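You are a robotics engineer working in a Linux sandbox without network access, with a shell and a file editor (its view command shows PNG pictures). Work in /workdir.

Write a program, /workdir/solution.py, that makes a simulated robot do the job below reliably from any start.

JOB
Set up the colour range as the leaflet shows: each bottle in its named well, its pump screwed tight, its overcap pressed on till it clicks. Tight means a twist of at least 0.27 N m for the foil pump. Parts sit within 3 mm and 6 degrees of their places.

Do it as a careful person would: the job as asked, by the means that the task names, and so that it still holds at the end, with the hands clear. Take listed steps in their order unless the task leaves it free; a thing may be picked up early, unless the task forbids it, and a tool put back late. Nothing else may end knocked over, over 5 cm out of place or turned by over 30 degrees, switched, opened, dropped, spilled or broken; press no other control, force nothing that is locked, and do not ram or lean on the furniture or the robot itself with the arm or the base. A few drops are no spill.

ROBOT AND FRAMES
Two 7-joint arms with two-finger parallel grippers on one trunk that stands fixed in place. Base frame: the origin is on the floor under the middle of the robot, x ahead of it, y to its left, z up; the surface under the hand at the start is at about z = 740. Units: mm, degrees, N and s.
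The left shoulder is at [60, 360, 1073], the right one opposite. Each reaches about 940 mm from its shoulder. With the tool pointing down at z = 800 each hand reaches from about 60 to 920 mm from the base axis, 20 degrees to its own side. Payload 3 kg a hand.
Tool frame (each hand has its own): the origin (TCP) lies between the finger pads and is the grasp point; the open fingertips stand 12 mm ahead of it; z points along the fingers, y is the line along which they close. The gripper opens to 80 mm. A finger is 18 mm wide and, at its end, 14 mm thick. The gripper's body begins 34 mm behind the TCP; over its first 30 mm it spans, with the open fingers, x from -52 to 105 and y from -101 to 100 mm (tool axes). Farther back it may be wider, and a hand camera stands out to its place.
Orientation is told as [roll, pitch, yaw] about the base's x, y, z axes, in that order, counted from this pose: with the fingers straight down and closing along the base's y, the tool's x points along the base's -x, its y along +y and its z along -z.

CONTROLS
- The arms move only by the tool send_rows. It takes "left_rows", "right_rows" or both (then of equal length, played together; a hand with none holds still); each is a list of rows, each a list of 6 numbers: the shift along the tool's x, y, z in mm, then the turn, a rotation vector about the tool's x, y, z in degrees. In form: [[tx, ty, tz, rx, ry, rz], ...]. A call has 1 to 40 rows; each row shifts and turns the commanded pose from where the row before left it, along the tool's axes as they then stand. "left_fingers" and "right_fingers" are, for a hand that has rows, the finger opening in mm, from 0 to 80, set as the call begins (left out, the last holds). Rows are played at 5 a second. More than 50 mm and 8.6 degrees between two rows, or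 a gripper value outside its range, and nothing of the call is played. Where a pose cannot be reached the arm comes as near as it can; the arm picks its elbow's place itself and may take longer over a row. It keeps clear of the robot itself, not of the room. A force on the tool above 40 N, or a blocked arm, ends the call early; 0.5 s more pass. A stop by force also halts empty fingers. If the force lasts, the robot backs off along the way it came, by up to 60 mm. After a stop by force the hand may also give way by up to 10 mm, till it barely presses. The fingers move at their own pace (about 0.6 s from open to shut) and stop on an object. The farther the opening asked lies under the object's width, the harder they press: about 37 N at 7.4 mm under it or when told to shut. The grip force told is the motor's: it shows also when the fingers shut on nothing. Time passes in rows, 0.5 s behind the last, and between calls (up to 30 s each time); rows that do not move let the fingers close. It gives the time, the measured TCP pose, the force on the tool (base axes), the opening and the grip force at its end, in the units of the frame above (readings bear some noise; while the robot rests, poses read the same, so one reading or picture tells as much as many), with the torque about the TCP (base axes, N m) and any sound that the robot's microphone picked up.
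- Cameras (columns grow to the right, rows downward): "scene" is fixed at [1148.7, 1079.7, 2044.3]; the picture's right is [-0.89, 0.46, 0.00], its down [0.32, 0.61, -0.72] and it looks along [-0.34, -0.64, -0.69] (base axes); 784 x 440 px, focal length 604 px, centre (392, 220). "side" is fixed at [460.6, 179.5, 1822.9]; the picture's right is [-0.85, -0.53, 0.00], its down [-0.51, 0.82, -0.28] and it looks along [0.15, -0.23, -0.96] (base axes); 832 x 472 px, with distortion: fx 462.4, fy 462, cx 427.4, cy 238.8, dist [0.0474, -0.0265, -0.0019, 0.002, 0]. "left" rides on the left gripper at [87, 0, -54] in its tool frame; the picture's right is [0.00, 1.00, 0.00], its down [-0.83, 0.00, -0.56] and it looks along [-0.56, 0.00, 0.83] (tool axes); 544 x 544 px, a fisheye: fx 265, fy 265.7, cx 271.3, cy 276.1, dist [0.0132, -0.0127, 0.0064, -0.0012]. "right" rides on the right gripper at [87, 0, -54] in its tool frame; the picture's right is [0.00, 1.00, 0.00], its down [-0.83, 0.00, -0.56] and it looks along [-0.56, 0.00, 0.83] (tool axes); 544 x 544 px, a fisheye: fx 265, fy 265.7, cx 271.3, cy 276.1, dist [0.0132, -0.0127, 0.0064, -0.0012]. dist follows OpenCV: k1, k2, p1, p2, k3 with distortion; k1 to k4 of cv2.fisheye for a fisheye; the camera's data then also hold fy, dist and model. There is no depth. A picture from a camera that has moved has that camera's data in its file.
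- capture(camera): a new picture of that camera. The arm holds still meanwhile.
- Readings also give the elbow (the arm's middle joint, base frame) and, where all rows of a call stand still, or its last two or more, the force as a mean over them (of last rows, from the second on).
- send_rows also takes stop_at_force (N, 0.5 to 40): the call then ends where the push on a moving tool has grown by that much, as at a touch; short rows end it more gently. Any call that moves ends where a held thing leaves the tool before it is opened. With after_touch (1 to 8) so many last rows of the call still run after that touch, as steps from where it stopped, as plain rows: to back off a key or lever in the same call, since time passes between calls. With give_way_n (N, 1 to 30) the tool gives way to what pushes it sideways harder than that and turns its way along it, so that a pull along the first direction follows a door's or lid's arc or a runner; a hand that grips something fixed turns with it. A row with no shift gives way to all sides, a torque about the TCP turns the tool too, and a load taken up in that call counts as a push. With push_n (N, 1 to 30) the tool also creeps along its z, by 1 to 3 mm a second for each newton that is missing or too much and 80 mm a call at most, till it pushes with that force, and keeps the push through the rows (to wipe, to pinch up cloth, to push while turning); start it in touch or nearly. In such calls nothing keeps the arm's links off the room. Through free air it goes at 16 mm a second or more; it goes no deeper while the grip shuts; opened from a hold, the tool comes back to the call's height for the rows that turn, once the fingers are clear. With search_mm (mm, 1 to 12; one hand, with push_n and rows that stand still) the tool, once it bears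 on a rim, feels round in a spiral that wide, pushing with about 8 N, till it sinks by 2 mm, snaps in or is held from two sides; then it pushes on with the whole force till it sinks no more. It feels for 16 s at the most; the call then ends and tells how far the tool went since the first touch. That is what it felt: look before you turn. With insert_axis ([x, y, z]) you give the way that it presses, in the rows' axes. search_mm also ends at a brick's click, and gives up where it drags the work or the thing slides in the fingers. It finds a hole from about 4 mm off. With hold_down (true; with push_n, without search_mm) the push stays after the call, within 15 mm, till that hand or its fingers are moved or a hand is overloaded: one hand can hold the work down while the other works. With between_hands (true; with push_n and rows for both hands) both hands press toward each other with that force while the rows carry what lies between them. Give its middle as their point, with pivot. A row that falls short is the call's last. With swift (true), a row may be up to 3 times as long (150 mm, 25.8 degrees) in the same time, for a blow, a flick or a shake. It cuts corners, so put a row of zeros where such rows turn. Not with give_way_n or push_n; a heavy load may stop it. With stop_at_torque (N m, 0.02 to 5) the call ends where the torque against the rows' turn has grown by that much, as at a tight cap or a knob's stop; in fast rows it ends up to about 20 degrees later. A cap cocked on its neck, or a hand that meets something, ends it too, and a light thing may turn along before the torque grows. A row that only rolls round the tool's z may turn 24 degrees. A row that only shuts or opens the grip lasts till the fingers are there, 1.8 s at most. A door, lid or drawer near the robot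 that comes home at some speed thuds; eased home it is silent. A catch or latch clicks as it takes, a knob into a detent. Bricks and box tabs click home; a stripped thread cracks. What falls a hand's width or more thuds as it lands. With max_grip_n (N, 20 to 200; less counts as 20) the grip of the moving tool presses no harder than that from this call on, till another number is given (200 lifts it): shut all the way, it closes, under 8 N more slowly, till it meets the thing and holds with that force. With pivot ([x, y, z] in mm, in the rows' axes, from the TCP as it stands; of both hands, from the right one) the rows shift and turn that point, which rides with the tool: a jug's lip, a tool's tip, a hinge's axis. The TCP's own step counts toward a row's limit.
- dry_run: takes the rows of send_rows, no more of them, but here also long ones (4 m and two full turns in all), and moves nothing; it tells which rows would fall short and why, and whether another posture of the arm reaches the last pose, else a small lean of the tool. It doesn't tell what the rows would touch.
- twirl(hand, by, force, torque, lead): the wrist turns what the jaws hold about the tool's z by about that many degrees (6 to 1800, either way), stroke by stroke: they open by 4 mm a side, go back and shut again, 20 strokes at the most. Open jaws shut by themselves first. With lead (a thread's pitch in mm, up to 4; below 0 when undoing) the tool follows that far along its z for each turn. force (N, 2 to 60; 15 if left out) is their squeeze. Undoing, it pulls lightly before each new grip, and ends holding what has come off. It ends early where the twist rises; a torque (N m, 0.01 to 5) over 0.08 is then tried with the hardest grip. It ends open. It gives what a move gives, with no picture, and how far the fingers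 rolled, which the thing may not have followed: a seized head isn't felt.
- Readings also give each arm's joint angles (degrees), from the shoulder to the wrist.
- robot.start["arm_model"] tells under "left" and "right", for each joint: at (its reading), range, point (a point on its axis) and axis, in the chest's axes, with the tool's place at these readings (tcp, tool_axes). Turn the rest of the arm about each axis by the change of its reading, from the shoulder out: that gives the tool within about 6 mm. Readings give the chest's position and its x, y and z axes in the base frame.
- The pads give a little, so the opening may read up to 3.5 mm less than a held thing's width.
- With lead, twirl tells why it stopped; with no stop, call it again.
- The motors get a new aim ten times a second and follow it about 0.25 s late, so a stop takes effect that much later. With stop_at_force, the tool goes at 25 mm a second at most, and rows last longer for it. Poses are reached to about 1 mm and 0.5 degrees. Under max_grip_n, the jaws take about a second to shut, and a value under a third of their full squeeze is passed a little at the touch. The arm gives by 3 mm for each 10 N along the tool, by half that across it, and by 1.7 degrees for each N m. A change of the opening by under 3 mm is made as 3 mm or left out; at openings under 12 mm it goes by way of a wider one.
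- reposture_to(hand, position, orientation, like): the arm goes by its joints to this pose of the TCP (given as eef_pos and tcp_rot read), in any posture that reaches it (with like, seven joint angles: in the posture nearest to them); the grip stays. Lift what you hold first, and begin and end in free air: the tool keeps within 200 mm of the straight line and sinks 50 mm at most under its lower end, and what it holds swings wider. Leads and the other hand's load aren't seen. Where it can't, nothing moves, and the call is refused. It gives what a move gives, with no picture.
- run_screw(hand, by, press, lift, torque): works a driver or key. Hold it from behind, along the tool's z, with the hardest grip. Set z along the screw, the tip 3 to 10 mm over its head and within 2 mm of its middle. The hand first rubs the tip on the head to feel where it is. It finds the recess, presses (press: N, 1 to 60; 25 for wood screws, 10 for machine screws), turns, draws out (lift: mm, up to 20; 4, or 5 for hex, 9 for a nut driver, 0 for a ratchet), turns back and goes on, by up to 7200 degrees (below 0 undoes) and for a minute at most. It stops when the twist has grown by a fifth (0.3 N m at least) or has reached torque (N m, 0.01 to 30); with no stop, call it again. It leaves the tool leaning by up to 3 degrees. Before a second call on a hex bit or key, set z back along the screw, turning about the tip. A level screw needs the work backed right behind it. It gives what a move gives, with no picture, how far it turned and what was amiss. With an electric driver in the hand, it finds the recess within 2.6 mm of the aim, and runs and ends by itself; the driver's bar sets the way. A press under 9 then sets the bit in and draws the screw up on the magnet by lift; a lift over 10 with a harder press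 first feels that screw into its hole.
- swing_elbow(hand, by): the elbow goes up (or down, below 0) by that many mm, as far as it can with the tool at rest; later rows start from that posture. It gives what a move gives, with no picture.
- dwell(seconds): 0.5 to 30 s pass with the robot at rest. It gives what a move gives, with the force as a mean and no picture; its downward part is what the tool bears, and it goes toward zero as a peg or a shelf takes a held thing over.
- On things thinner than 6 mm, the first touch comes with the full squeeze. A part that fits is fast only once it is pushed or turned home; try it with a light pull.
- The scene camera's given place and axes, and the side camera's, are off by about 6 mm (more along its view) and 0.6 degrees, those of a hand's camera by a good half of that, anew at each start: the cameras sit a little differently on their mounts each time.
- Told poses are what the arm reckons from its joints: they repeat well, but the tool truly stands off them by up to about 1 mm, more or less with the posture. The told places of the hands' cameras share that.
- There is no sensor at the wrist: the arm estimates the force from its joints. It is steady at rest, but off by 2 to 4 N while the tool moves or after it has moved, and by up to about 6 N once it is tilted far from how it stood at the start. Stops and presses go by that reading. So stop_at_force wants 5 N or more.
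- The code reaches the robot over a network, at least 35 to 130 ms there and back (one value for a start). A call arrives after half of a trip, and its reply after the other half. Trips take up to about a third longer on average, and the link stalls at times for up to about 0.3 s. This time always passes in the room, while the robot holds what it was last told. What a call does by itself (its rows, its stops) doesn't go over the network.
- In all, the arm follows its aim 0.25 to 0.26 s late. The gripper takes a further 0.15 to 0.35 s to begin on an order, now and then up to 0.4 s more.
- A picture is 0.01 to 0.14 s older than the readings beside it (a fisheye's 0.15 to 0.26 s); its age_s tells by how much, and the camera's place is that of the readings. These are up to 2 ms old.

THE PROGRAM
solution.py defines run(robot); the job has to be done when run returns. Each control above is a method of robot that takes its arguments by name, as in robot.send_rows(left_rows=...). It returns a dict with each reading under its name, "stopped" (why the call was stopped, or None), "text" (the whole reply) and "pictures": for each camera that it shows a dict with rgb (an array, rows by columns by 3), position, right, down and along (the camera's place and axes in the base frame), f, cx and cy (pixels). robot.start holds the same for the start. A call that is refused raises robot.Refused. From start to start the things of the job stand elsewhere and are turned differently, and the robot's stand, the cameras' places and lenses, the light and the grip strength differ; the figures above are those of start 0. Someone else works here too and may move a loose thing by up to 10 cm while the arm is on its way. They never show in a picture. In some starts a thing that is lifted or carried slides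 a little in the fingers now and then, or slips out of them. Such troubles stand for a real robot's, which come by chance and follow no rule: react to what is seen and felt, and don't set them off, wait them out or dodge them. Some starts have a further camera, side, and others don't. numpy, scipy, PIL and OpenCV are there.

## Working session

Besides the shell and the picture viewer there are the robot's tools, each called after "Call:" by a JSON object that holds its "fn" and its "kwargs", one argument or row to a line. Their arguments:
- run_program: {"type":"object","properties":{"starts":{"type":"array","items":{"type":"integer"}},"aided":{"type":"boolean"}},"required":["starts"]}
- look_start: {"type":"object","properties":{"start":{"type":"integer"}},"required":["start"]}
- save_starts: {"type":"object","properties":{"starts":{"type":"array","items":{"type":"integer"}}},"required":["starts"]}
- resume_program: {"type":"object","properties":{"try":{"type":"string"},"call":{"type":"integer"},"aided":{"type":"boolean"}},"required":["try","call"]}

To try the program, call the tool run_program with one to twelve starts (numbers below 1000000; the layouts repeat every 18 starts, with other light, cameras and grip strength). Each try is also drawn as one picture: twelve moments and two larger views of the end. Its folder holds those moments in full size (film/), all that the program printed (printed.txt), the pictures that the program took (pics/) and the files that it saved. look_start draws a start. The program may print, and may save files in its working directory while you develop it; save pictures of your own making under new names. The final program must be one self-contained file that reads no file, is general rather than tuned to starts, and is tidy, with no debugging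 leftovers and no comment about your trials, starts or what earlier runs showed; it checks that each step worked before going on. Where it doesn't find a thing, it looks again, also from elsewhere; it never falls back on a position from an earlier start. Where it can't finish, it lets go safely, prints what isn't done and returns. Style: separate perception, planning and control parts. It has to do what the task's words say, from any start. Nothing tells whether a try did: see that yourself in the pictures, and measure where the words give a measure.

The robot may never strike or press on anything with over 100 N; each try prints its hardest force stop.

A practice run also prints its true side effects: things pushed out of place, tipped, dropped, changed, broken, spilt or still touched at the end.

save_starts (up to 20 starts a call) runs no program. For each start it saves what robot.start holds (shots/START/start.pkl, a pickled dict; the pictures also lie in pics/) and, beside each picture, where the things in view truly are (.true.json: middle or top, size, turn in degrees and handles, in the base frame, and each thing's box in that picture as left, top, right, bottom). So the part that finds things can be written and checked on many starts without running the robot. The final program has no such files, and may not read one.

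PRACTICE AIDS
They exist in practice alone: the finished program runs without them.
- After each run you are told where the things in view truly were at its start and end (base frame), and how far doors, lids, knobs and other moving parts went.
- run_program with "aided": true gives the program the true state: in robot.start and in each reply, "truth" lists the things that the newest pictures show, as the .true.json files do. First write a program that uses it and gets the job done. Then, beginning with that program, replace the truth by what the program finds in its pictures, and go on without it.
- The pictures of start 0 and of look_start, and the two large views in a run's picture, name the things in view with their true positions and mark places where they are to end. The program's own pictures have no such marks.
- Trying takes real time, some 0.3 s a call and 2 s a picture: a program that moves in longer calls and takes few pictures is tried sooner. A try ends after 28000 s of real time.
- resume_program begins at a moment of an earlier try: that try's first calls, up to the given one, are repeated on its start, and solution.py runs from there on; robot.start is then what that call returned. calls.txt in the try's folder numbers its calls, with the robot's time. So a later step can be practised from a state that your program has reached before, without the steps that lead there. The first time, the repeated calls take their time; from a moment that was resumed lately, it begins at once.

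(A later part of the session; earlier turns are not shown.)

View /workdir/v/a.png

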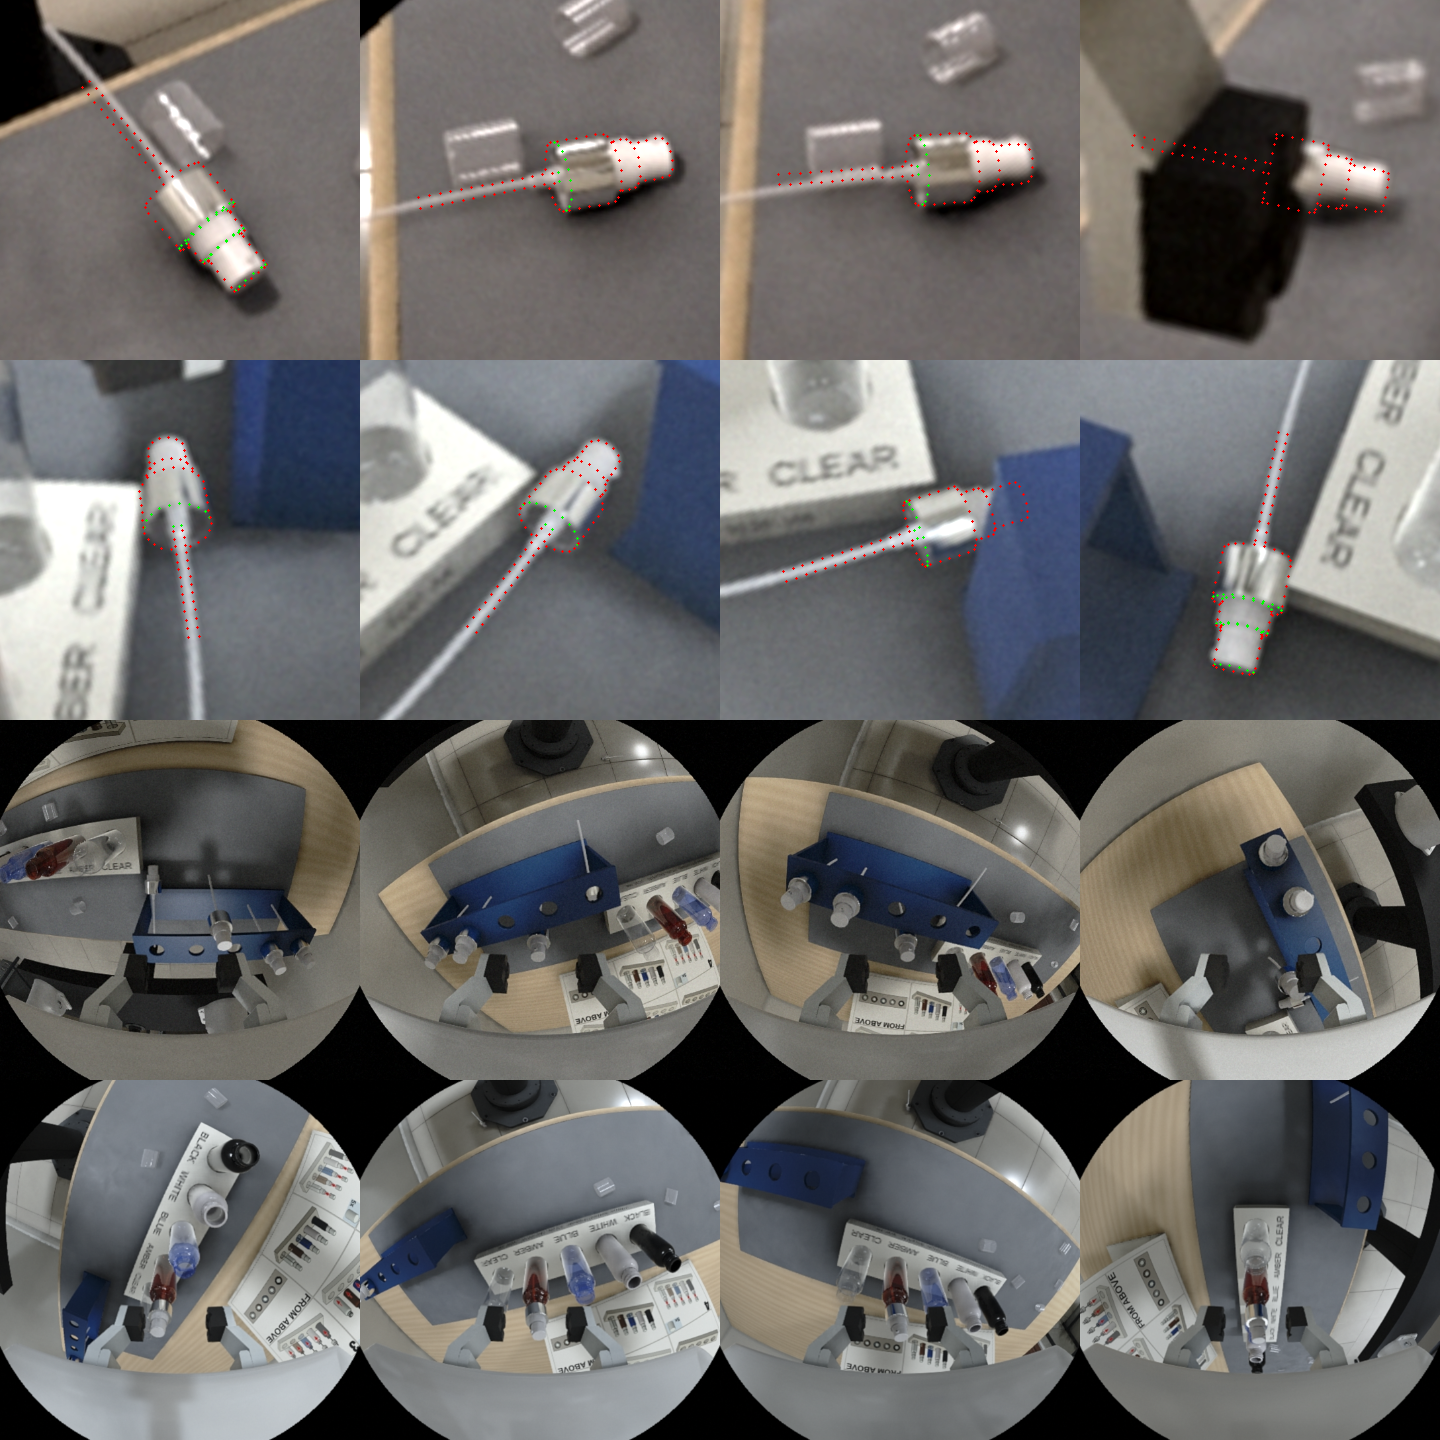

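```bash
cd /workdir; ls; wc -l src/*.py; cat src/e2_eyes.py
```

```text
base.py
build.py
cam.py
caprows.pkl
crops.py
data.py
dev
e1.py
ed.py
ex1.py
ex10.py
ex11.py
ex12.py
ex2.py
ex3.py
ex4.py
ex5.py
ex6.py
ex7.py
ex8.py
ex9.py
fit0.py
jobsim.py
kin.py
lay.py
leaf.py
leaflets.pkl
meas.py
mont.py
o1.txt
o2.txt
pics
prof.py
runs
scr.py
scr2.py
scr3.py
shots
sol.py
solution.py
src
src_v1
src_v2
src_v3
src_v4
start0
sv
t1.py
t10.py
t11.py
t12.py
t13.py
t14.py
t15.py
t16.py
t17.py
t18.py
t19.py
t2.py
t20.py
t21.py
t22.py
t23.py
t24.py
t25.py
t26.py
t27.py
t28.py
t29.py
t3.py
t30.py
t31.py
t32.py
t33.py
t34.py
t4.py
t5.py
t6.py
t7.py
t8.py
t9.py
t_kin.py
truth.py
v
vg.py
   372 src/a_model.py
   212 src/b1_view.py
   178 src/b2_parts.py
   186 src/b2b_contour.py
    24 src/b3_leaflet.py
    66 src/b4_looks.py
   286 src/c1_plan.py
   184 src/c2_grips.py
   214 src/d_control.py
    68 src/e1_crew.py
   204 src/e2_eyes.py
   190 src/e3_skills.py
   162 src/e4_job.py
  2346 total


class Eyes:
    """Takes views with the hands' cameras, and keeps the world up to date with them."""
    # Viewpoints: a target in the station's frame, then the camera's azimuth, elevation and distance from it.
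    PLINTH_VIEWS = (((0, 0, 0), 180, 62, 330), ((0, 30, 0), 110, 55, 290), ((0, 10, 0), 180, 85, 250),
                    ((0, 20, 0), 240, 58, 280), ((0, 40, 0), 160, 40, 350))
    NEAR_VIEWS = (((200, 60, 60), 170, 40, 400), ((-110, 160, -15), 180, 70, 290))
    FAR_VIEWS = (((-110, 400, -15), 180, 70, 290), ((-40, 340, -15), 100, 52, 340), ((30, 500, -15), 180, 70, 290),
                 ((130, 380, -15), 180, 68, 300), ((70, 180, -15), 180, 72, 290), ((-50, 290, -15), 250, 55, 320))
    RACK_VIEWS = (((-117, 300, 100), 180, 55, 220), ((-110, 60, -15), 180, 75, 290))
    USUAL_AREA, WHOLE_AREA = Box(-225, 330, -200, 640, 0), Box(-225, 400, -640, 640, 0)
    FAINT, PROVED, PLAIN = 0.03, 0.065, 0.13    # proofs: worth a closer look, enough after it, and enough without it
    STILL_THERE = 0.10                          # the certainty that a known part needs
    SLID, SHIFTED = 0.12, 0.2                   # gains in certainty: for a held part's slide down, and for any other shift

    def __init__(self, arms):
        self.arms = arms
        self.mounts = {side: np.zeros(6) for side in SIDES}
        self.white = None
        self.fruitless = Counter()  # searches for each shape

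    @property
    def world(self):
        return self.arms.world

    def view(self, hand):
        view = View(hand.picture(), hand.pose, hand.width, hand.load)
        view.pose = view.mounted(self.mounts[hand.side])
        return view

    def fit(self, part, views, reach):
        """The part's tracing where the views show it, with an eye to what hides it."""
        floor = part.foot[2] if part.shape is PUMP and not part.lying else self.world.ground(part.middle)
        return refit(part, views, reach, self.world.parts, floor - 1)

    def look(self, wish, sides=SIDES, subject=None):
        """A view from about the wished place, by the hand that can best take it; None if none can."""
        arms = self.arms
        relief, blinds = arms.relief(), arms.relief(without=[subject])
        stops = [arms.planner.viewpoint(hand.side, relief, blinds, wish, hand.joints, hand.load, hand.width)
                 for hand in map(arms.hands.get, sides)]
        stop = min(filter(None, stops), key=lambda stop: stop.cost + 4 * (stop.side != arms.active), default=None)
        if stop is None:
            return None
        hand = arms.go_above(stop)
        if np.linalg.norm(hand.pose.p - stop.pose.p) > 5:
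            hand.move(stop.pose, Hand.CAREFUL + 3)
        return self.view(hand)

    def looks(self, wishes, sides=SIDES, subject=None):
        return list(filter(None, (self.look(wish, sides, subject) for wish in wishes)))

    def tour(self, side, spots, swing=0.0):
        """Views by one hand; the right one takes them mirrored."""
        station, sign = self.world.station, 1 if side == "left" else -1
        return self.looks([Wish(station.outer(np.array(target) * [1, sign, 1]),
                                bearing(station.R[:, 0]) + sign * (azimuth + swing), elevation, distance)
                           for target, azimuth, elevation, distance in spots], [side])

    def find_station(self):
        """Finds the station roughly, in the first pictures or else in new ones from over the table."""
        arms = self.arms
        views = [View(picture, arms.hands[name].pose if name in SIDES else None)
                 for name, picture in arms.link.robot.start["pictures"].items()]
        station = locate_station(views)
        for hand, _ in itertools.product(arms.hands.values(), range(3)):
            if station is None:
                hand.move(Pose(hand.aim.p + 15 * UP, hand.aim.R @ turn([0, 1, 0], 12.0)))
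                views.append(self.view(hand))
                station = locate_station(views)
        if station is None:
            raise Stuck("the plinth with the wells is not to be seen")
        arms.world = World(station)

    def get_bearings(self):
        """Surveys the table; if that fails, again from other sides."""
        self.find_station()
        for swing in (0, 20, -20):
            try:
                return self.survey(swing)
            except Trouble as trouble:
                print(f"{trouble}; looking anew")
        raise Stuck("the table cannot be made out")

    def survey(self, swing):
        """Measures the station and the cameras' mounts, and finds the leaflet and the parts."""
        near = {"right": self.tour("right", self.PLINTH_VIEWS, swing)}
        wide = {"right": self.tour("right", self.RACK_VIEWS, swing)}
        near["left"] = self.tour("left", self.PLINTH_VIEWS, swing)
        wide["left"] = self.tour("left", self.NEAR_VIEWS + self.FAR_VIEWS, swing)
        station, self.mounts, misfits = calibrate(self.world.station, near)
        if np.median(misfits) > 0.8:
            raise Trouble("the plinth's edges do not fit the pictures")
        for side in SIDES:
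            for view in near[side] + wide[side]:
                view.pose = view.mounted(self.mounts[side])
        views = near["right"] + wide["right"] + near["left"] + wide["left"]
        self.arms.world = world = World(station)
        world.leaflet = locate_leaflet(station, near["right"][::2] + near["left"][::2] + wide["left"][::5])
        self.white = white_point(world, views)
        for shape in SHAPES:
            self.note(shape, views, self.USUAL_AREA, self.PLAIN)

    def guesses(self, shape, views, area):
        """While a part of that shape is missing: tracings of what may be one, for one kind of place after the other."""
        if self.world.missing(shape):
            yield [self.fit(perch, views, 3.0) for perch in self.world.perches(shape)]
        for lying in {BOTTLE: (False, True), PUMP: (True,), CAP: (True, False)}[shape]:
            if self.world.missing(shape):
                yield find_parts(self.world, shape, lying, views, area)

    def inspect(self, part):
        """The best tracing of a part in new views from close by: as it is taken to be, or else reversed or at another height."""
        views = self.looks(Wish(part.middle, azimuth, 62, 200) for azimuth in (115.0, 180.0, 245.0))
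        ways = [part, part.turned_round()] if part.lying else \
            [part] + [perch for perch in self.world.perches(part.shape) if perch.overlaps(part)]
        return max((self.fit(way, views, 10.0 if way.lying else 3.0) for way in ways), key=lambda tracing: tracing.proof)

    def note(self, shape, views, area, plain=math.inf):
        """Adds the missing parts of a shape that the views show; after a closer look, unless their proof is plain."""
        world = self.world
        for found in self.guesses(shape, views, area):
            for tracing in distinct(found)[:world.missing(shape) + 2]:
                if not world.missing(shape) or tracing.proof < self.FAINT:
                    break
                if tracing.proof < plain or (tracing.part.lying and shape is not CAP):
                    tracing = self.inspect(tracing.part)
                if tracing.proof > self.PROVED:
                    part = tracing.part
                    part.oriented = shape is not CAP or not part.lying
                    part.tints = tint_misfit(part, [trace[0] for trace in tracing.traces], self.white) if shape is BOTTLE else None
                    world.add(part)
        name_bottles(world)

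    def search_near(self, point):
        """Looks round the place where a part went missing: whether its neighbours are still there, and for what is not."""
        world, station = self.world, self.world.station
        x, y, _ = np.clip(station.inner(point), [-170, -600, 0], [120, 600, 0])
        spot = station.outer([x, y, MAT.top])
        views = self.looks(Wish(spot + 45 * heading(azimuth), azimuth, 68, 300) for azimuth in (90.0, 160.0, 200.0, 270.0))
        for part in [part for part in world.loose if part.distance(spot) < 180]:
            if self.fit(part, views, 3.0).certainty < self.FAINT:
                world.forget(part)
        for shape in SHAPES:
            self.note(shape, views, Box(x - 240, x + 240, y - 240, y + 240, 0))

    def search(self, shape):
        """Looks all over the table for the missing parts of a shape, unless that has been in vain twice."""
        views = []
        for swing, side in itertools.product(((0, 35), (-25, 18), ())[self.fruitless[shape]], SIDES):
            if self.world.missing(shape):
                views += self.tour(side, self.PLINTH_VIEWS[1:4] + self.RACK_VIEWS + self.FAR_VIEWS, swing)
                self.note(shape, views, self.WHOLE_AREA)
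        self.fruitless[shape] += bool(views and self.world.missing(shape))
        self.world.searched = self.fruitless[BOTTLE] > 1

    def confirm(self, part, views, reach=6.0):
        """Corrects a loose part's place by the views. If it is not there, it counts as missing."""
        tracing = self.fit(part, views, reach)
        if tracing.certainty < self.STILL_THERE:
            raise self.world.forget(part)
        # The flatter the sight, the less it tells of how far away the part is.
        level = np.mean([unit(part.middle - view.pose.p) for view in views], 0) * [1, 1, 0]
        part.foot, part.axis = tracing.part.foot - level * (level @ (tracing.part.middle - part.middle)), tracing.part.axis

    def measure(self, well, views, least=STILL_THERE):
        """Corrects the place of what stands in a well, and tells whether its top part is to be seen there."""
        shift, certainty = refit_stack(well, views, self.world.parts, self.world.station.p[2] - 1)
        for part in well.parts:
            part.foot = part.foot + shift
        return certainty > least

    def check_well(self, well, hand):
        """Looks whether a well's top part stands there, if need be from more sides. A clear bottle hardly shows."""
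        top = well.parts[-1]
        if not self.measure(well, [self.view(hand)]) and top.colour != "clear":
            wishes = [Wish(top.point(top.shape.top - 15), azimuth, 50, 170) for azimuth in (135, 180, 225)]
            views = self.looks(wishes, [hand.side], top)
            if views and not self.measure(well, views, self.STILL_THERE / 2):
                raise well.lose()

    def check_grip(self, hand, views):
        """Corrects where the load sits in the fingers. That it slid down is believed sooner than any other shift."""
        held, gain = refit_held(hand.load, views)
        down = -hand.pose.R[2]
        slide = (held.middle - hand.load.middle) @ down
        if gain > self.SHIFTED:
            hand.load.move_to(held)
        elif gain > self.SLID and slide > 2.5:
            hand.load.foot = hand.load.foot + slide * down

    def orient(self, cap):
        """Looks at a lying overcap from both ends, till it is plain which one is open."""
        views = []
        for swing, elevation in ((0, 70), (22, 66), (-22, 74), (8, 62)):
            views += self.looks((Wish(cap.middle, bearing(cap.axis) + end + swing, elevation, 165) for end in (0, 180)),
                                subject=cap)
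            self.confirm(cap, views)
            vote = foot_is_open(cap, views)
            if abs(vote) > 0.12:
                break
        cap.move_to(cap.turned_round() if vote < 0 else cap)
        cap.oriented = True
```

```bash
cd /workdir; cat src/e4_job.py; cat src/e1_crew.py
```

```text
class Job:
    """The order of the work, and what to do when a step goes wrong."""
    TRIES = 5
    EASY, BLOCKED = 8.0, 9.0    # costs: of a transfer that needs no better one, and of a grip that is too cramped

    def __init__(self, robot):
        self.arms = Arms(robot)
        self.eyes = Eyes(self.arms)
        self.skills = Skills(self.arms, self.eyes)
        self.lost_at = None     # where a part has just gone missing

    @property
    def world(self):
        return self.arms.world

    @property
    def handling(self):
        return Handling(self.arms.planner, self.world)

    def work(self):
        """All bottles first, then all pumps, then all overcaps. Where a step fails, the other wells go first."""
        self.eyes.get_bearings()
        steps = {BOTTLE: self.stand_bottle, PUMP: self.fit_pump, CAP: self.fit_cap}
        tries = Counter()
        while due := [well for well in self.world.wells if well.due and tries[well, well.due] < self.TRIES]:
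            well = min(due, key=lambda well: (SHAPES.index(well.due), tries[well, well.due]))
            tries[well, well.due] += 1
            try:
                self.free_hand()
                if self.lost_at is not None:
                    place, self.lost_at = self.lost_at, None
                    self.eyes.search_near(place)
                steps[well.due](well)
            except Trouble as trouble:
                print(f"{trouble}; trying anew")
                if isinstance(trouble, Gone):
                    self.lost_at = trouble.part.middle

    def free_hand(self):
        """After a step that broke off: the hand lets go of what it only grips, and sets down what it carries."""
        hand = self.arms.hands[self.arms.active]
        if hand.load is not None and not hand.squeezing:
            self.lost_at = self.skills.release(hand).middle
        hand.ease()
        if hand.load is not None:
            self.arms.rise(hand)
            self.skills.put_down(hand, self.handling.refuge(hand.side, hand.load, hand.pose, hand.joints, self.arms.relief()))
        elif hand.squeezing:
            hand.open(hand.width + 12)

    def loose(self, shape):
        """The loose parts of a shape, after a search for those that are missing."""
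        self.eyes.search(shape)
        return self.world.all_loose(shape)

    def final_relief(self, without=None):
        """The table as it will be when the last overcap is fetched."""
        finished = [part for well in self.world.wells for part in well.finished()]
        return Relief(self.world, finished + [cap for cap in self.world.all_loose(CAP) if cap is not without])

    def lay_aside(self, part, goal, shun=(), limit=math.inf):
        """Moves a part to a free spot from which it can be brought to the goal, if there is a way under that cost."""
        now = self.arms.relief(without=[part])
        later = self.final_relief(part) if part.shape is CAP else now
        transfer = self.handling.detour(part, goal, now, later, self.goal_relief(goal), shun)
        if transfer is None or transfer.cost > limit:
            return False
        self.skills.put_down(self.skills.pick(transfer), transfer.goal)
        return True

    def goal_relief(self, goal):
        return self.arms.relief(without=[part for part in self.world.parts
                                         if part.shape is not BOTTLE and part.distance(goal.foot) < 8])

    def fetch(self, choose, well, shape):
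        """Picks up one of the parts that `choose` gives, in a grip in which it can be put into its seat at the well."""
        goal = well.seat(shape)
        for detours in range(3):
            parts = choose()
            if not parts:
                raise Trouble(f"no {shape.name} is found for the {well.name} well")
            parts = [part for part in parts if not part.lying and part.distance(well.floor) < 8] or parts
            reliefs = {part: self.arms.relief(without=[part]) for part in parts}
            best = cheapest(self.handling.transfer(part, [goal], reliefs[part], self.goal_relief(goal)) for part in parts)
            if best and (best.cost < self.EASY or detours):
                break
            part = min(parts, key=lambda part: self.handling.pick_cost(part, reliefs[part]))
            if detours == 2 or not self.lay_aside(part, goal, limit=best.cost - 1 if best else math.inf):
                break
        if best is None:
            raise Trouble(f"no {shape.name} can be brought to the {well.name} well")
        return self.skills.pick(best)

    def rescue_caps(self, well):
        """Moves the overcaps that would be out of reach once the wells are filled, and the bottles that hinder that."""
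        wells = dict(zip(WELL_NAMES, self.world.wells))
        for cap in self.world.all_loose(CAP) if self.eyes.fruitless[CAP] else self.loose(CAP):
            if cap.distance(well.floor) < 200 and self.handling.pick_cost(cap, self.final_relief(cap)) > self.BLOCKED:
                for bottle in sorted(self.world.all_loose(BOTTLE), key=lambda bottle: bottle.distance(cap.middle)) + [None]:
                    if self.lay_aside(cap, wells["blue"].finished()[2]) or not bottle or bottle.distance(cap.middle) > 190:
                        break
                    self.lay_aside(bottle, wells[bottle.colour].seat(BOTTLE), [cap])

    def stand_bottle(self, well):
        self.eyes.search(BOTTLE)
        self.rescue_caps(well)
        hand = self.fetch(lambda: [bottle for bottle in self.loose(BOTTLE) if bottle.colour == well.name], well, BOTTLE)
        self.skills.insert(hand, well)

    def next_pumps(self):
        """A pump that lies about, before those that hang nearest to the plinth."""
        return sorted(self.loose(PUMP), key=lambda pump: (not pump.lying, pump.distance(self.world.station.p)))[:2]

    def fit_pump(self, well):
        self.eyes.search(PUMP)
        if not well.has(PUMP):
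            hand = self.fetch(self.next_pumps, well, PUMP)
            self.skills.insert(hand, well)
        self.skills.screw(well)

    def oriented_caps(self):
        for cap in self.loose(CAP):
            if not cap.oriented:
                self.eyes.orient(cap)
        return self.world.all_loose(CAP)

    def fit_cap(self, well):
        self.eyes.search(CAP)
        if not well.has(CAP):
            hand, snaps = self.fetch(self.oriented_caps, well, CAP), self.arms.link.snaps
            self.skills.insert(hand, well)
            well.clicked = self.arms.link.snaps > snaps
        if not well.clicked:
            self.skills.press(well)

    def finish(self):
        """Lets go, takes both hands out of the way, and tells what is left undone."""
        if self.world is None:
            print("Not done: nothing was set up.")
            return
        for _ in range(3):
            try:
                self.free_hand()
                for side in SIDES:
                    self.arms.park(side)
                break
            except Trouble as trouble:
                print(trouble)
        lacks = {BOTTLE: "no bottle", PUMP: "no tight pump", CAP: "no clicked overcap"}
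        undone = [f"the {well.name} well has {lacks[well.due]}" for well in self.world.wells if well.due]
        print(f"Not done: {'; '.join(undone)}." if undone else "The colour range is set up.")


def run(robot):
    job = Job(robot)
    try:
        job.work()
    except Exception as trouble:    # whatever stops the work, the hands still have to let go safely
        print(f"Cannot go on: {trouble}")
    job.finish()


# ======================================================================================
# The job: getting about, looking, handling, and the order of the work
# ======================================================================================

class Arms:
    """Both arms: one works while the other keeps out of its way."""

    def __init__(self, robot):
        self.link = Link(robot)
        self.hands = {side: Hand(self.link, side) for side in SIDES}
        self.planner = Planner(robot.start)
        self.world = None
        self.active = "left"

    def relief(self, without=()):
        return Relief(self.world, [part for part in self.world.parts if part not in without])

    def use(self, side):
        if self.active != side:
            self.park(SIDES[1 - SIDES.index(side)])
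            self.active = side
        return self.hands[side]

    def park(self, side):
        stop = self.planner.parking(side)
        if np.linalg.norm(self.hands[side].pose.p - stop.pose.p) > 10 and not self._travel(stop):
            self.rise(self.hands[side], 90)
            self.hands[side].reposture(stop.pose, stop.q)

    def rise(self, hand, more=0.0):
        """Straight up, clear of everything."""
        lack = more - self.relief().gap(hand.pose.outer(hand_points(hand.width, hand.load)), TRAVEL)
        if lack > 1:
            hand.shift(lack * UP, Hand.BRISK)

    def straighten(self, hand):
        """Brings an elbow that has strayed sideways up again, so that it keeps off the walls."""
        if self.planner.elbow_up(hand.side, hand.pose, hand.joints) is not None:
            self.rise(hand, 40)
            q = self.planner.elbow_up(hand.side, hand.pose, hand.joints)
            if q is not None:
                hand.reposture(hand.pose, q)

    def _travel(self, stop, opening=None):
        hand = self.hands[stop.side]
        self.straighten(hand)
        ask = hand.aim, hand.joints, stop, self.relief(), hand_points(max(hand.width, opening or 0), hand.load)
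        ways = [(self.planner.routes, Hand.FAST)]
        if hand.load is not None and hand.load.shape is not PUMP:     # a pump's tube keeps it high, whatever the way
            ways.insert(0, (self.planner.low_routes, Hand.LADEN))
        for routes, step in ways:
            for path in routes(*ask):
                if hand.can_follow(path, stop.pose):
                    hand.travel(path, step, opening)
                    return True
        return False

    def go_above(self, stop, opening=None):
        """Brings a hand over a stop, at a height that is clear of everything; if need be, by way of its parking place."""
        hand = self.use(stop.side)
        if not self._travel(stop, opening):
            self.park(stop.side)
            hand.reposture(*self.planner.parking(stop.side)[1:3])
            if not self._travel(stop, opening):
                raise Trouble(f"no route for the {stop.side} arm")
        return hand
```

```bash
cd /workdir; cat src/e3_skills.py; cat src/b2_parts.py
```

```text
class Skills:
    """What one hand does with one part, each step checked by sight or by feel."""
    STANDOFF = 30.0
    # How far above its seat each part first meets what it goes into or onto.
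    ENTRY = {BOTTLE: -WELL_FLOOR, PUMP: BOTTLE.top - PUMP_SEATED - PUMP.bottom, CAP: PUMP.top - CAP_RESTING}
    # Where else to try, in mm from the aim, when a part catches there.
    OFFSETS = np.vstack([np.zeros(3), 2.5 * heading(np.arange(0.0, 360, 90)), 5.0 * heading(np.arange(45.0, 405, 60))])
    RUBS = (2.2, 3.2, 2.6, 3.6, 2.2, 3.2, 4.0)    # how widely to rub a part on a rim, time after time
    SEATED = 5.5                                  # what stays lower than this over its seat is past the rim
    SCREW_PUSH, CAP_PUSH, TIGHT_TWIST = 33.0, 32.0, 0.3

    def __init__(self, arms, eyes):
        self.arms, self.eyes = arms, eyes

    @property
    def world(self):
        return self.arms.world

    def pick(self, transfer):
        """Takes the part in the planned grip, after a look from above and another from close by."""
        part, grip, fit = transfer.part, transfer.grip, transfer.grip.fit
        hand = self.arms.go_above(transfer.pick, fit.opening)
        self.eyes.confirm(part, [self.eyes.view(hand)])
        hand.move(aligned(transfer.pick.pose, grip.held, part).raised(self.STANDOFF))
        self.eyes.confirm(part, [self.eyes.view(hand)], 3.0)
        pose = aligned(transfer.pick.pose, grip.held, part)
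        hand.move(pose.raised(self.STANDOFF - 4))
        if hand.sink(pose.p) > 2 or not hand.grasp(fit):
            raise self.world.forget(part)
        held = part.seen_from(hand.pose)
        if abs(grip.held.axis[1]) < 0.5:
            held.foot, held.axis = held.foot * [1, 0, 1], unit(held.axis * [1, 0, 1])
        self.world.loose.remove(part)
        self.world.carried.append(held)
        hand.load = held
        hand.move(hand.aim.raised(20 - part.shape.bottom * (not part.lying)))
        return hand

    def bring_over(self, hand, goal, height, well=None):
        """Carries the load to that height over its goal, with a look at how it sits in the fingers. Tells the views."""
        relief = self.arms.relief(without=well.parts[1:] if well else [])
        stop = Handling(self.arms.planner, self.world).put(hand.side, hand.load, goal, relief, hand.joints)
        if stop is None:
            raise Trouble(f"the {hand.side} hand cannot put the {hand.load} down as it holds it")
        self.arms.go_above(stop)
        views = [self.eyes.view(hand)]
        self.eyes.check_grip(hand, views)
        hand.move(aligned(stop.pose, hand.load, goal).raised(height))
        return views + [self.eyes.view(hand)]

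    def put_down(self, hand, goal):
        """Sets the load down at a free spot."""
        self.bring_over(hand, goal, 15 - goal.shape.bottom * (not goal.lying))
        if hand.sink(aligned(hand.aim, hand.load, goal).p - 4 * UP) > 16:
            raise Trouble(f"something is in the way of the {hand.load}")
        part = self.release(hand)
        part.move_to(goal)
        self.world.loose.append(part)
        self.leave(hand)

    def release(self, hand):
        """Opens the fingers; tells where the part then is."""
        part = hand.load.carried_by(hand.pose)
        hand.open(max(FITS[part.shape].opening, hand.width + 12))
        self.world.carried.clear()
        return part

    def leave(self, hand):
        hand.move(hand.aim.raised(45))

    def lower(self, hand, seat, offset=0.0):
        """Lowers the load toward its seat till it touches; tells how far above the seat it stays."""
        return hand.sink(aligned(hand.aim, hand.load, seat).p + offset - 3 * UP) - 3

    def insert(self, hand, well):
        """Brings the load down into its seat at the well, and lets it stand there."""
        shape = hand.load.shape
        short, entered = self.ENTRY[shape] + 9, self.ENTRY[shape] - 6
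        views = self.bring_over(hand, well.seat(shape), short + 3, well)
        seen = not well.parts or self.eyes.measure(well, views)
        for offset in self.OFFSETS[:5 if shape is CAP else None]:
            hand.move(aligned(hand.aim, hand.load, well.seat(shape)).shifted(offset).raised(short))
            short = self.lower(hand, well.seat(shape), offset)
            if short < -2.5 and not seen and not well.tight:
                raise well.lose()
            for radius in self.RUBS:
                if shape is not BOTTLE and self.SEATED < short < entered:
                    short = self.work_in(hand, well, short, radius)
            if short < entered:
                return self.let_stand(hand, well, shape is BOTTLE or short <= self.SEATED)
            short += 3
            hand.shift(3 * UP)
        if shape is CAP:
            hand.load.move_to(hand.load.turned_round())
            raise Trouble(f"the overcap does not go over the pump at the {well.name} well, so it must be upside down")
        raise Trouble(f"the {hand.load} does not find its way in at the {well.name} well")

    def work_in(self, hand, well, short, radius):
        """Works a pump or an overcap over the close-fitting rim that it rests on; tells how far above its seat it stays."""
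        shape, pivot = hand.load.shape, hand.load.carried_by(hand.aim).foot
        swing = self.arms.planner.swing(hand.side, hand.aim, hand.joints, pivot, self.arms.relief(well.parts), hand.width)
        if hand.rub(pivot, swing, radius) < 1.5:
            hand.shift(3 * UP)
            views = [self.eyes.view(hand)]
            self.eyes.check_grip(hand, views)
            self.eyes.measure(well, views)
            hand.move(aligned(hand.aim, hand.load, well.seat(shape)).raised(short + 2))
        return self.lower(hand, well.seat(shape))

    def let_stand(self, hand, well, seated):
        """Lets go of a part at a well, and looks whether it stays in its seat."""
        seat, part = well.seat(hand.load.shape), self.release(hand)
        part.move_to(seat)
        well.parts.append(part)
        self.leave(hand)
        if not seated:
            raise well.lose()
        self.eyes.check_well(well, hand)

    def upright_stop(self, well, height, opening):
        """Where the hand that can best do so stands upright at that height over a well."""
        relief, place = self.arms.relief(well.parts[1:]), well.parts[-1].foot * [1, 1, 0] + height * UP
        stops = [self.arms.planner.upright(hand.side, place, relief, opening, hand.joints) for hand in self.arms.hands.values()]
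        stop = min(filter(None, stops), key=lambda stop: stop.cost + 2.5 * (stop.side != self.arms.active), default=None)
        if stop is None:
            raise Trouble(f"no hand can stand upright over the {well.name} well")
        return stop

    def screw(self, well):
        """Screws the pump down stroke by stroke. The push keeps the bottle from turning till the pump is tight."""
        pump, fit, planner = well.parts[1], FITS[PUMP], self.arms.planner
        stop = planner.wound_back(self.upright_stop(well, pump.foot[2] + fit.height, fit.opening))
        hand, chain = self.arms.go_above(stop, fit.opening), planner.chains[stop.side]
        seen = self.eyes.measure(well, [self.eyes.view(hand)])
        hand.move(Pose(pump.point(fit.height + 20), stop.pose.R))
        for _ in range(6):
            if abs(hand.sink(pump.point(fit.height))) > 2:
                raise Trouble(f"the fingers met something at the {well.name} well")
            if not hand.grasp(fit):
                raise Trouble(f"the fingers did not close well on the pump at the {well.name} well") if seen else well.lose()
            self.twist(hand, well, chain.room(hand.joints)[1] - 5)
            hand.open(fit.opening)
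            if well.tight:
                return self.leave(hand)
            hand.roll(10 - chain.room(hand.joints)[0], 20)
            hand.move(Pose(pump.point(fit.height + 2), frame(-UP, hand.aim.R[:, 0])))
        raise Trouble(f"the pump at the {well.name} well does not come tight")

    def twist(self, hand, well, stroke):
        """One stroke with the gripped pump. Once its thread is used up, it is tight if the twist rises far enough."""
        push, lowest, used_up = hand.push + self.SCREW_PUSH, hand.pose.p[2] - 8, well.turned > THREAD_TURN
        if used_up:
            hand.bear_down(well.floor, push, lowest)
            well.tight = "torque" in (hand.roll(40, 5, stop_at_torque=self.TIGHT_TWIST) or "")
            stroke = 80 if well.tight else stroke - 40
        for _ in range(2):
            hand.bear_down(well.floor, push, lowest)
            if not hand.roll(stroke / 2, 8 if well.tight else 15, THREAD_LEAD * (not used_up)):
                well.turned += stroke / 2
        hand.ease()
        hand.move(Pose(well.floor * [1, 1, 0] + (hand.pose.p[2] + 0.5) * UP, frame(-UP, hand.aim.R[:, 0])), Hand.GENTLE)
        bottle, pump = well.parts
        bottle.foot = well.floor.copy()
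        pump.foot = bottle.point(max(PUMP_SEATED - THREAD_LEAD * well.turned / 360, PUMP_TIGHT))

    def press(self, well):
        """Presses the overcap with the shut fingers till it clicks."""
        cap = well.parts[-1]
        stop = self.upright_stop(well, cap.foot[2] + CAP.top + FINGER_AHEAD, 0.0)
        hand = self.arms.go_above(stop, 0.0)
        hand.move(stop.pose.raised(10))
        idle, snaps = hand.push, self.arms.link.snaps
        short = hand.sink(stop.pose.p - 3 * UP)
        if short < 1.2:
            raise well.lose()
        if short > 7:
            cap = well.parts.pop().raised(short - 3)
            self.world.loose.append(cap.turned_round() if short > self.ENTRY[CAP] - 3 else cap)
            raise Trouble(f"the overcap at the {well.name} well stands too high")
        for share in (0.5, 0.75, 1.0):
            if self.arms.link.snaps == snaps:
                hand.bear_down(cap.foot, idle + share * self.CAP_PUSH, stop.pose.p[2] - 6)
        hand.ease()
        well.clicked = self.arms.link.snaps > snaps
        self.leave(hand)
        if not well.clicked:
            raise Trouble(f"the overcap at the {well.name} well did not click")
        cap.foot[2] = well.parts[1].foot[2] + CAP_CLICKED


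# Circles on each shape that show as edges: place along the axis, radius, and the way its face looks (0: any).
RIMS = {"bottle": ((0.5, 18.2, -1), (125, 10.8, 0)),
        "pump": ((0, 13.5, -1), (21, 13.2, 1), (44, 7.8, 1)),
        "overcap": ((0, 11.4, 0), (28, 11.2, 0))}
MEDIUM, SOFT = 1.1, 1.7     # how much the pictures are blurred, in pixels


def outline(shape, feet, axes, eye, spacing):
    """The edges that the shape shows to the eye at each of many poses: points, tangents and weights."""
    feet, axes = feet[:, None], axes[:, None]
    depth = dot(feet - eye, axes)
    offset = feet - eye - depth[..., None] * axes
    away, distance = unit(offset), np.linalg.norm(offset, axis=-1) + 1e-6
    sideways = np.cross(axes, away)
    pieces = []
    for a, b, ra, rb in shape.sections:
        count = max(1, round((b - a) / spacing * (0.4 if ra < 3 else 1)))
        share = (np.arange(count) + 0.5) / count
        along, radius, slope = a + share * (b - a), ra + share * (rb - ra), (rb - ra) / (b - a)
        cosine = (slope * (depth + along) - radius) / distance
        sine = np.sqrt(np.clip(1 - cosine ** 2, 0, 1))
        weight = np.minimum(1, 3 * sine) * np.minimum(1, 1.5 * distance / np.hypot(distance, depth + along))
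        for sign in (1, -1):
            out = np.clip(cosine, -1, 1)[..., None] * away + sign * sine[..., None] * sideways
            pieces.append((feet + along[:, None] * axes + radius[:, None] * out, axes + slope * out, weight))
    for along, radius, facing in RIMS.get(shape.name, ()):
        count = max(6, round(math.tau * radius / spacing))
        angle = (np.arange(count) + 0.5) * math.tau / count
        out = np.cos(angle)[:, None] * away + np.sin(angle)[:, None] * sideways
        wall_shows = distance * np.cos(angle) + radius < 0
        face_shows = (facing or along - shape.top / 2) * (depth + along) < 0
        weight = np.where(wall_shows != face_shows, 1.0, 0.4 * (face_shows | (facing == 0)))
        pieces.append((feet + along * axes + radius * out, np.cross(axes, out), weight))
    return [np.concatenate(piece, 1) for piece in zip(*pieces)]


def supports(shape, feet, axes, views, spacing=5.0, blur=SOFT):
    """For each pose and each point of the outline: how well the views bear it out, and how much they weigh."""
    axes = np.broadcast_to(axes, feet.shape)
    middles = feet + axes * shape.top / 2
    count = outline(shape, feet[:1], axes[:1], np.zeros(3), spacing)[2].shape[1]
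    total, weight = np.zeros((len(feet), count)), np.full((len(feet), count), 0.3)
    for view in views:
        distance = np.linalg.norm(middles - view.pose.p, axis=1)
        near = np.flatnonzero(distance < 470)
        near = near[view.sees(view.project(middles[near]))]
        if len(near):
            points, tangents, weights = outline(shape, feet[near], axes[near], view.pose.p, spacing)
            support, seen = view.support(points, tangents, blur)
            weights = weights * seen * np.minimum(300 / distance[near, None], 3) ** 2
            total[near] += weights * np.maximum(support, -0.15)
            weight[near] += weights
    return total / weight, weight


def evidence(*arguments, **options):
    """How well the views bear out a shape at each pose, from about 0 to 1."""
    support, weight = supports(*arguments, **options)
    return (support * weight).sum(1) / weight.sum(1)


def climb(score, start, spans, rounds=4, count=5):
    """The best point of ever finer grids round the start, and its score."""
    best, spans = np.array(start, float), np.array(spans, float)
    for _ in range(rounds):
        points = best + grid(*(np.linspace(-span, span, count if span else 1) for span in spans))
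        scores = score(points)
        best, spans = points[scores.argmax()], spans * 0.55
    return best, scores.max()


def resting(world, shape, lying, places):
    """Feet and axes of parts at rest; each row of places is the middle's x and y, and the axis's bearing.

    A lying part bridges the ground's steps: it bears on one point before its point of balance and on one behind it.
    """
    middles = np.c_[places[:, :2], np.zeros(len(places))]
    if not lying:
        return middles + world.ground(middles)[:, None] * UP, np.tile(UP, (len(places), 1))
    axes, balance = heading(places[:, 2]), np.mean(shape.widest[:2])
    along, radius = np.vstack([np.linspace((a + 2, ra), (b - 2, rb), 2 + 4 * (b - a > 50)) for a, b, ra, rb in shape.sections]).T
    heights = world.ground(middles[:, None] + (along[:, None] - shape.top / 2) * axes[:, None]) + radius
    rear, front = np.nonzero((along[:, None] < balance) & (along > balance))
    slopes = (heights[:, front] - heights[:, rear]) / (along[front] - along[rear])
    levels = heights[:, rear] + slopes * (balance - along[rear])
    slope, level = (values[np.arange(len(places)), levels.argmax(1), None] for values in (slopes, levels))
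    tilted = unit(axes + slope * UP)
    return middles + (balance - shape.top / 2) * axes + level * UP - balance * tilted, tilted


def at_rest(world, shape, lying, place):
    (foot,), (axis,) = resting(world, shape, lying, np.array([place], float))
    return Part(shape, foot, axis)


def peaks(scores, size, count):
    """Indices of the highest local maxima."""
    tops = np.argwhere(scores == ndimage.maximum_filter(scores, size))
    return tops[np.argsort(-scores[tuple(tops.T)])[:count]]


def candidates(world, shape, lying, views, area):
    """Rough places (x, y, bearing) within an area of the station where the views suggest such a part."""
    cell = 3.5
    xs, ys = np.arange(area.x0, area.x1, cell), np.arange(area.y0, area.y1, cell)
    local = grid(xs, ys, [0])
    spots = world.station.outer(local)
    free = TABLE.holds(local) & ~WALLS[0].holds(local, 35) & ~RACK.holds(local) & ~world.under_leaflet(spots)
    for part in world.parts:
        free &= part.distance(spots) > part.shape.radius
    if not lying:
        scores = np.zeros(len(spots))
        scores[free] = evidence(shape, *resting(world, shape, False, spots[free]), views, shape.top / 5, SOFT)
        return spots.reshape(len(xs), len(ys), 3)[tuple(peaks(scores.reshape(len(xs), -1), 9, 14).T)]
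    # A lying part shows as two parallel edges: score thin slices of its longest section, then add them up along it.
    a, b, radius, _ = max(shape.sections, key=lambda section: section[1] - section[0])
    piece = Shape("slice", ((-1, 1, radius, radius),))
    middles = spots[free] * [1, 1, 0] + (world.ground(spots[free]) + shape.radius)[:, None] * UP
    bearings = np.arange(0, 180, 7.5 if b - a > 50 else 15)
    maps, sides = [], np.zeros((len(spots), 2), np.float32)
    for angle in bearings:
        sides[free] = supports(piece, middles, heading(angle) @ world.station.R.T, views, blur=SOFT)[0]
        steps = np.linspace(-0.45, 0.45, 21)[:, None] * (b - a) / cell * heading(angle)[:2]
        kernel = np.histogram2d(*steps.T, bins=[np.arange(-15.5, 16)] * 2)[0] / len(steps)
        maps.append(cv2.filter2D(sides.reshape(len(xs), len(ys), 2), -1, kernel).min(-1))
    k, i, j = peaks(np.array(maps), (3, 5, 5), 400).T
    flips, slides = grid((0, 180), np.linspace(-0.3, 0.3, 9) * (b - a) + (shape.top - a - b) / 2).T
    angles = bearings[k, None] + flips + bearing(world.station.R[:, 0])
    places = np.dstack([(spots[i * len(ys) + j, None] + heading(angles) * slides[:, None])[..., :2], angles])
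    scores = evidence(shape, *resting(world, shape, True, places.reshape(-1, 3)), views, 9, SOFT).reshape(len(k), -1)
    places, chosen = places[np.arange(len(k)), scores.argmax(1)], []
    for place in places[np.argsort(-scores.max(1))]:
        if sum(np.linalg.norm(place[:2] - other[:2]) < 15 for other in chosen) < 2:
            chosen.append(place)
    return chosen[:24]


def find_parts(world, shape, lying, views, area):
    """The tracings of parts, not yet known, that the views suggest to lie or to stand in the area."""
    def score(places):
        return evidence(shape, *resting(world, shape, lying, places), views, 9, SOFT)

    places = [climb(score, place, [5, 5, (25 if shape is CAP else 7) * lying], 3)[0]
              for place in candidates(world, shape, lying, views, area)]
    found = [refit(at_rest(world, shape, lying, place), views, 3.0, world.parts) for place in places]
    return [tracing for tracing in found if not any(map(tracing.part.overlaps, world.parts))]


def white_spots(world, views, area):
    """Places over an area of the station that look, from all sides, like a small white thing such as a pump's head."""
    axes = np.arange(area.x0, area.x1, 5.0), np.arange(area.y0, area.y1, 5.0), np.arange(TABLE.top + 8, 175, 5.0)
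    spots = world.station.outer(grid(*axes))
    total, count = np.zeros(len(spots)), np.ones(len(spots))
    for view in views:
        near = np.flatnonzero(np.linalg.norm(spots - view.pose.p, axis=1) < 450)
        white, pixels = np.log(view.rgb.min(2) + np.float32(20)), view.project(spots[near])
        standing_out = np.clip(cv2.GaussianBlur(white, (0, 0), 3) - cv2.GaussianBlur(white, (0, 0), 12), -0.1, 0.3)
        total[near] += view.sees(pixels) * view.sample(standing_out, pixels)
        count[near] += view.sees(pixels)
    scores = (total / count * (spots[:, 2] > world.ground(spots) + 4)).reshape([len(axis) for axis in axes])
    spots = spots.reshape(*scores.shape, 3)[tuple(peaks(scores, 5, 150).T)]
    known = [part.point(part.shape.top - 12) for part in world.parts]
    return [spot for spot in spots[~world.under_leaflet(spots)] if all(np.linalg.norm(spot - top) > 18 for top in known)]


def find_leaning_pumps(world, views, area):
    """The tracings of pumps, not yet known, that the views suggest to point any way at all."""
    rise = np.linspace(-0.5, 1, 300)[:, None]
    axes = np.sqrt(1 - rise ** 2) * heading(np.arange(len(rise)) * 137.5) + rise * UP
    guesses = []
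    for spot in white_spots(world, views, area)[:30]:
        feet = spot - 33 * axes
        scores = evidence(PUMP._replace(sections=PUMP.sections[1:]), feet, axes, views)
        scores[(feet + PUMP.bottom * axes)[:, 2] < world.station.p[2] + TABLE.top - 15] = -1
        guesses.append((scores.max(), Part(PUMP, feet[scores.argmax()], axes[scores.argmax()])))
    return [refit_freely(pump, views, world.parts) for _, pump in sorted(guesses, key=lambda guess: -guess[0])[:6]]
```

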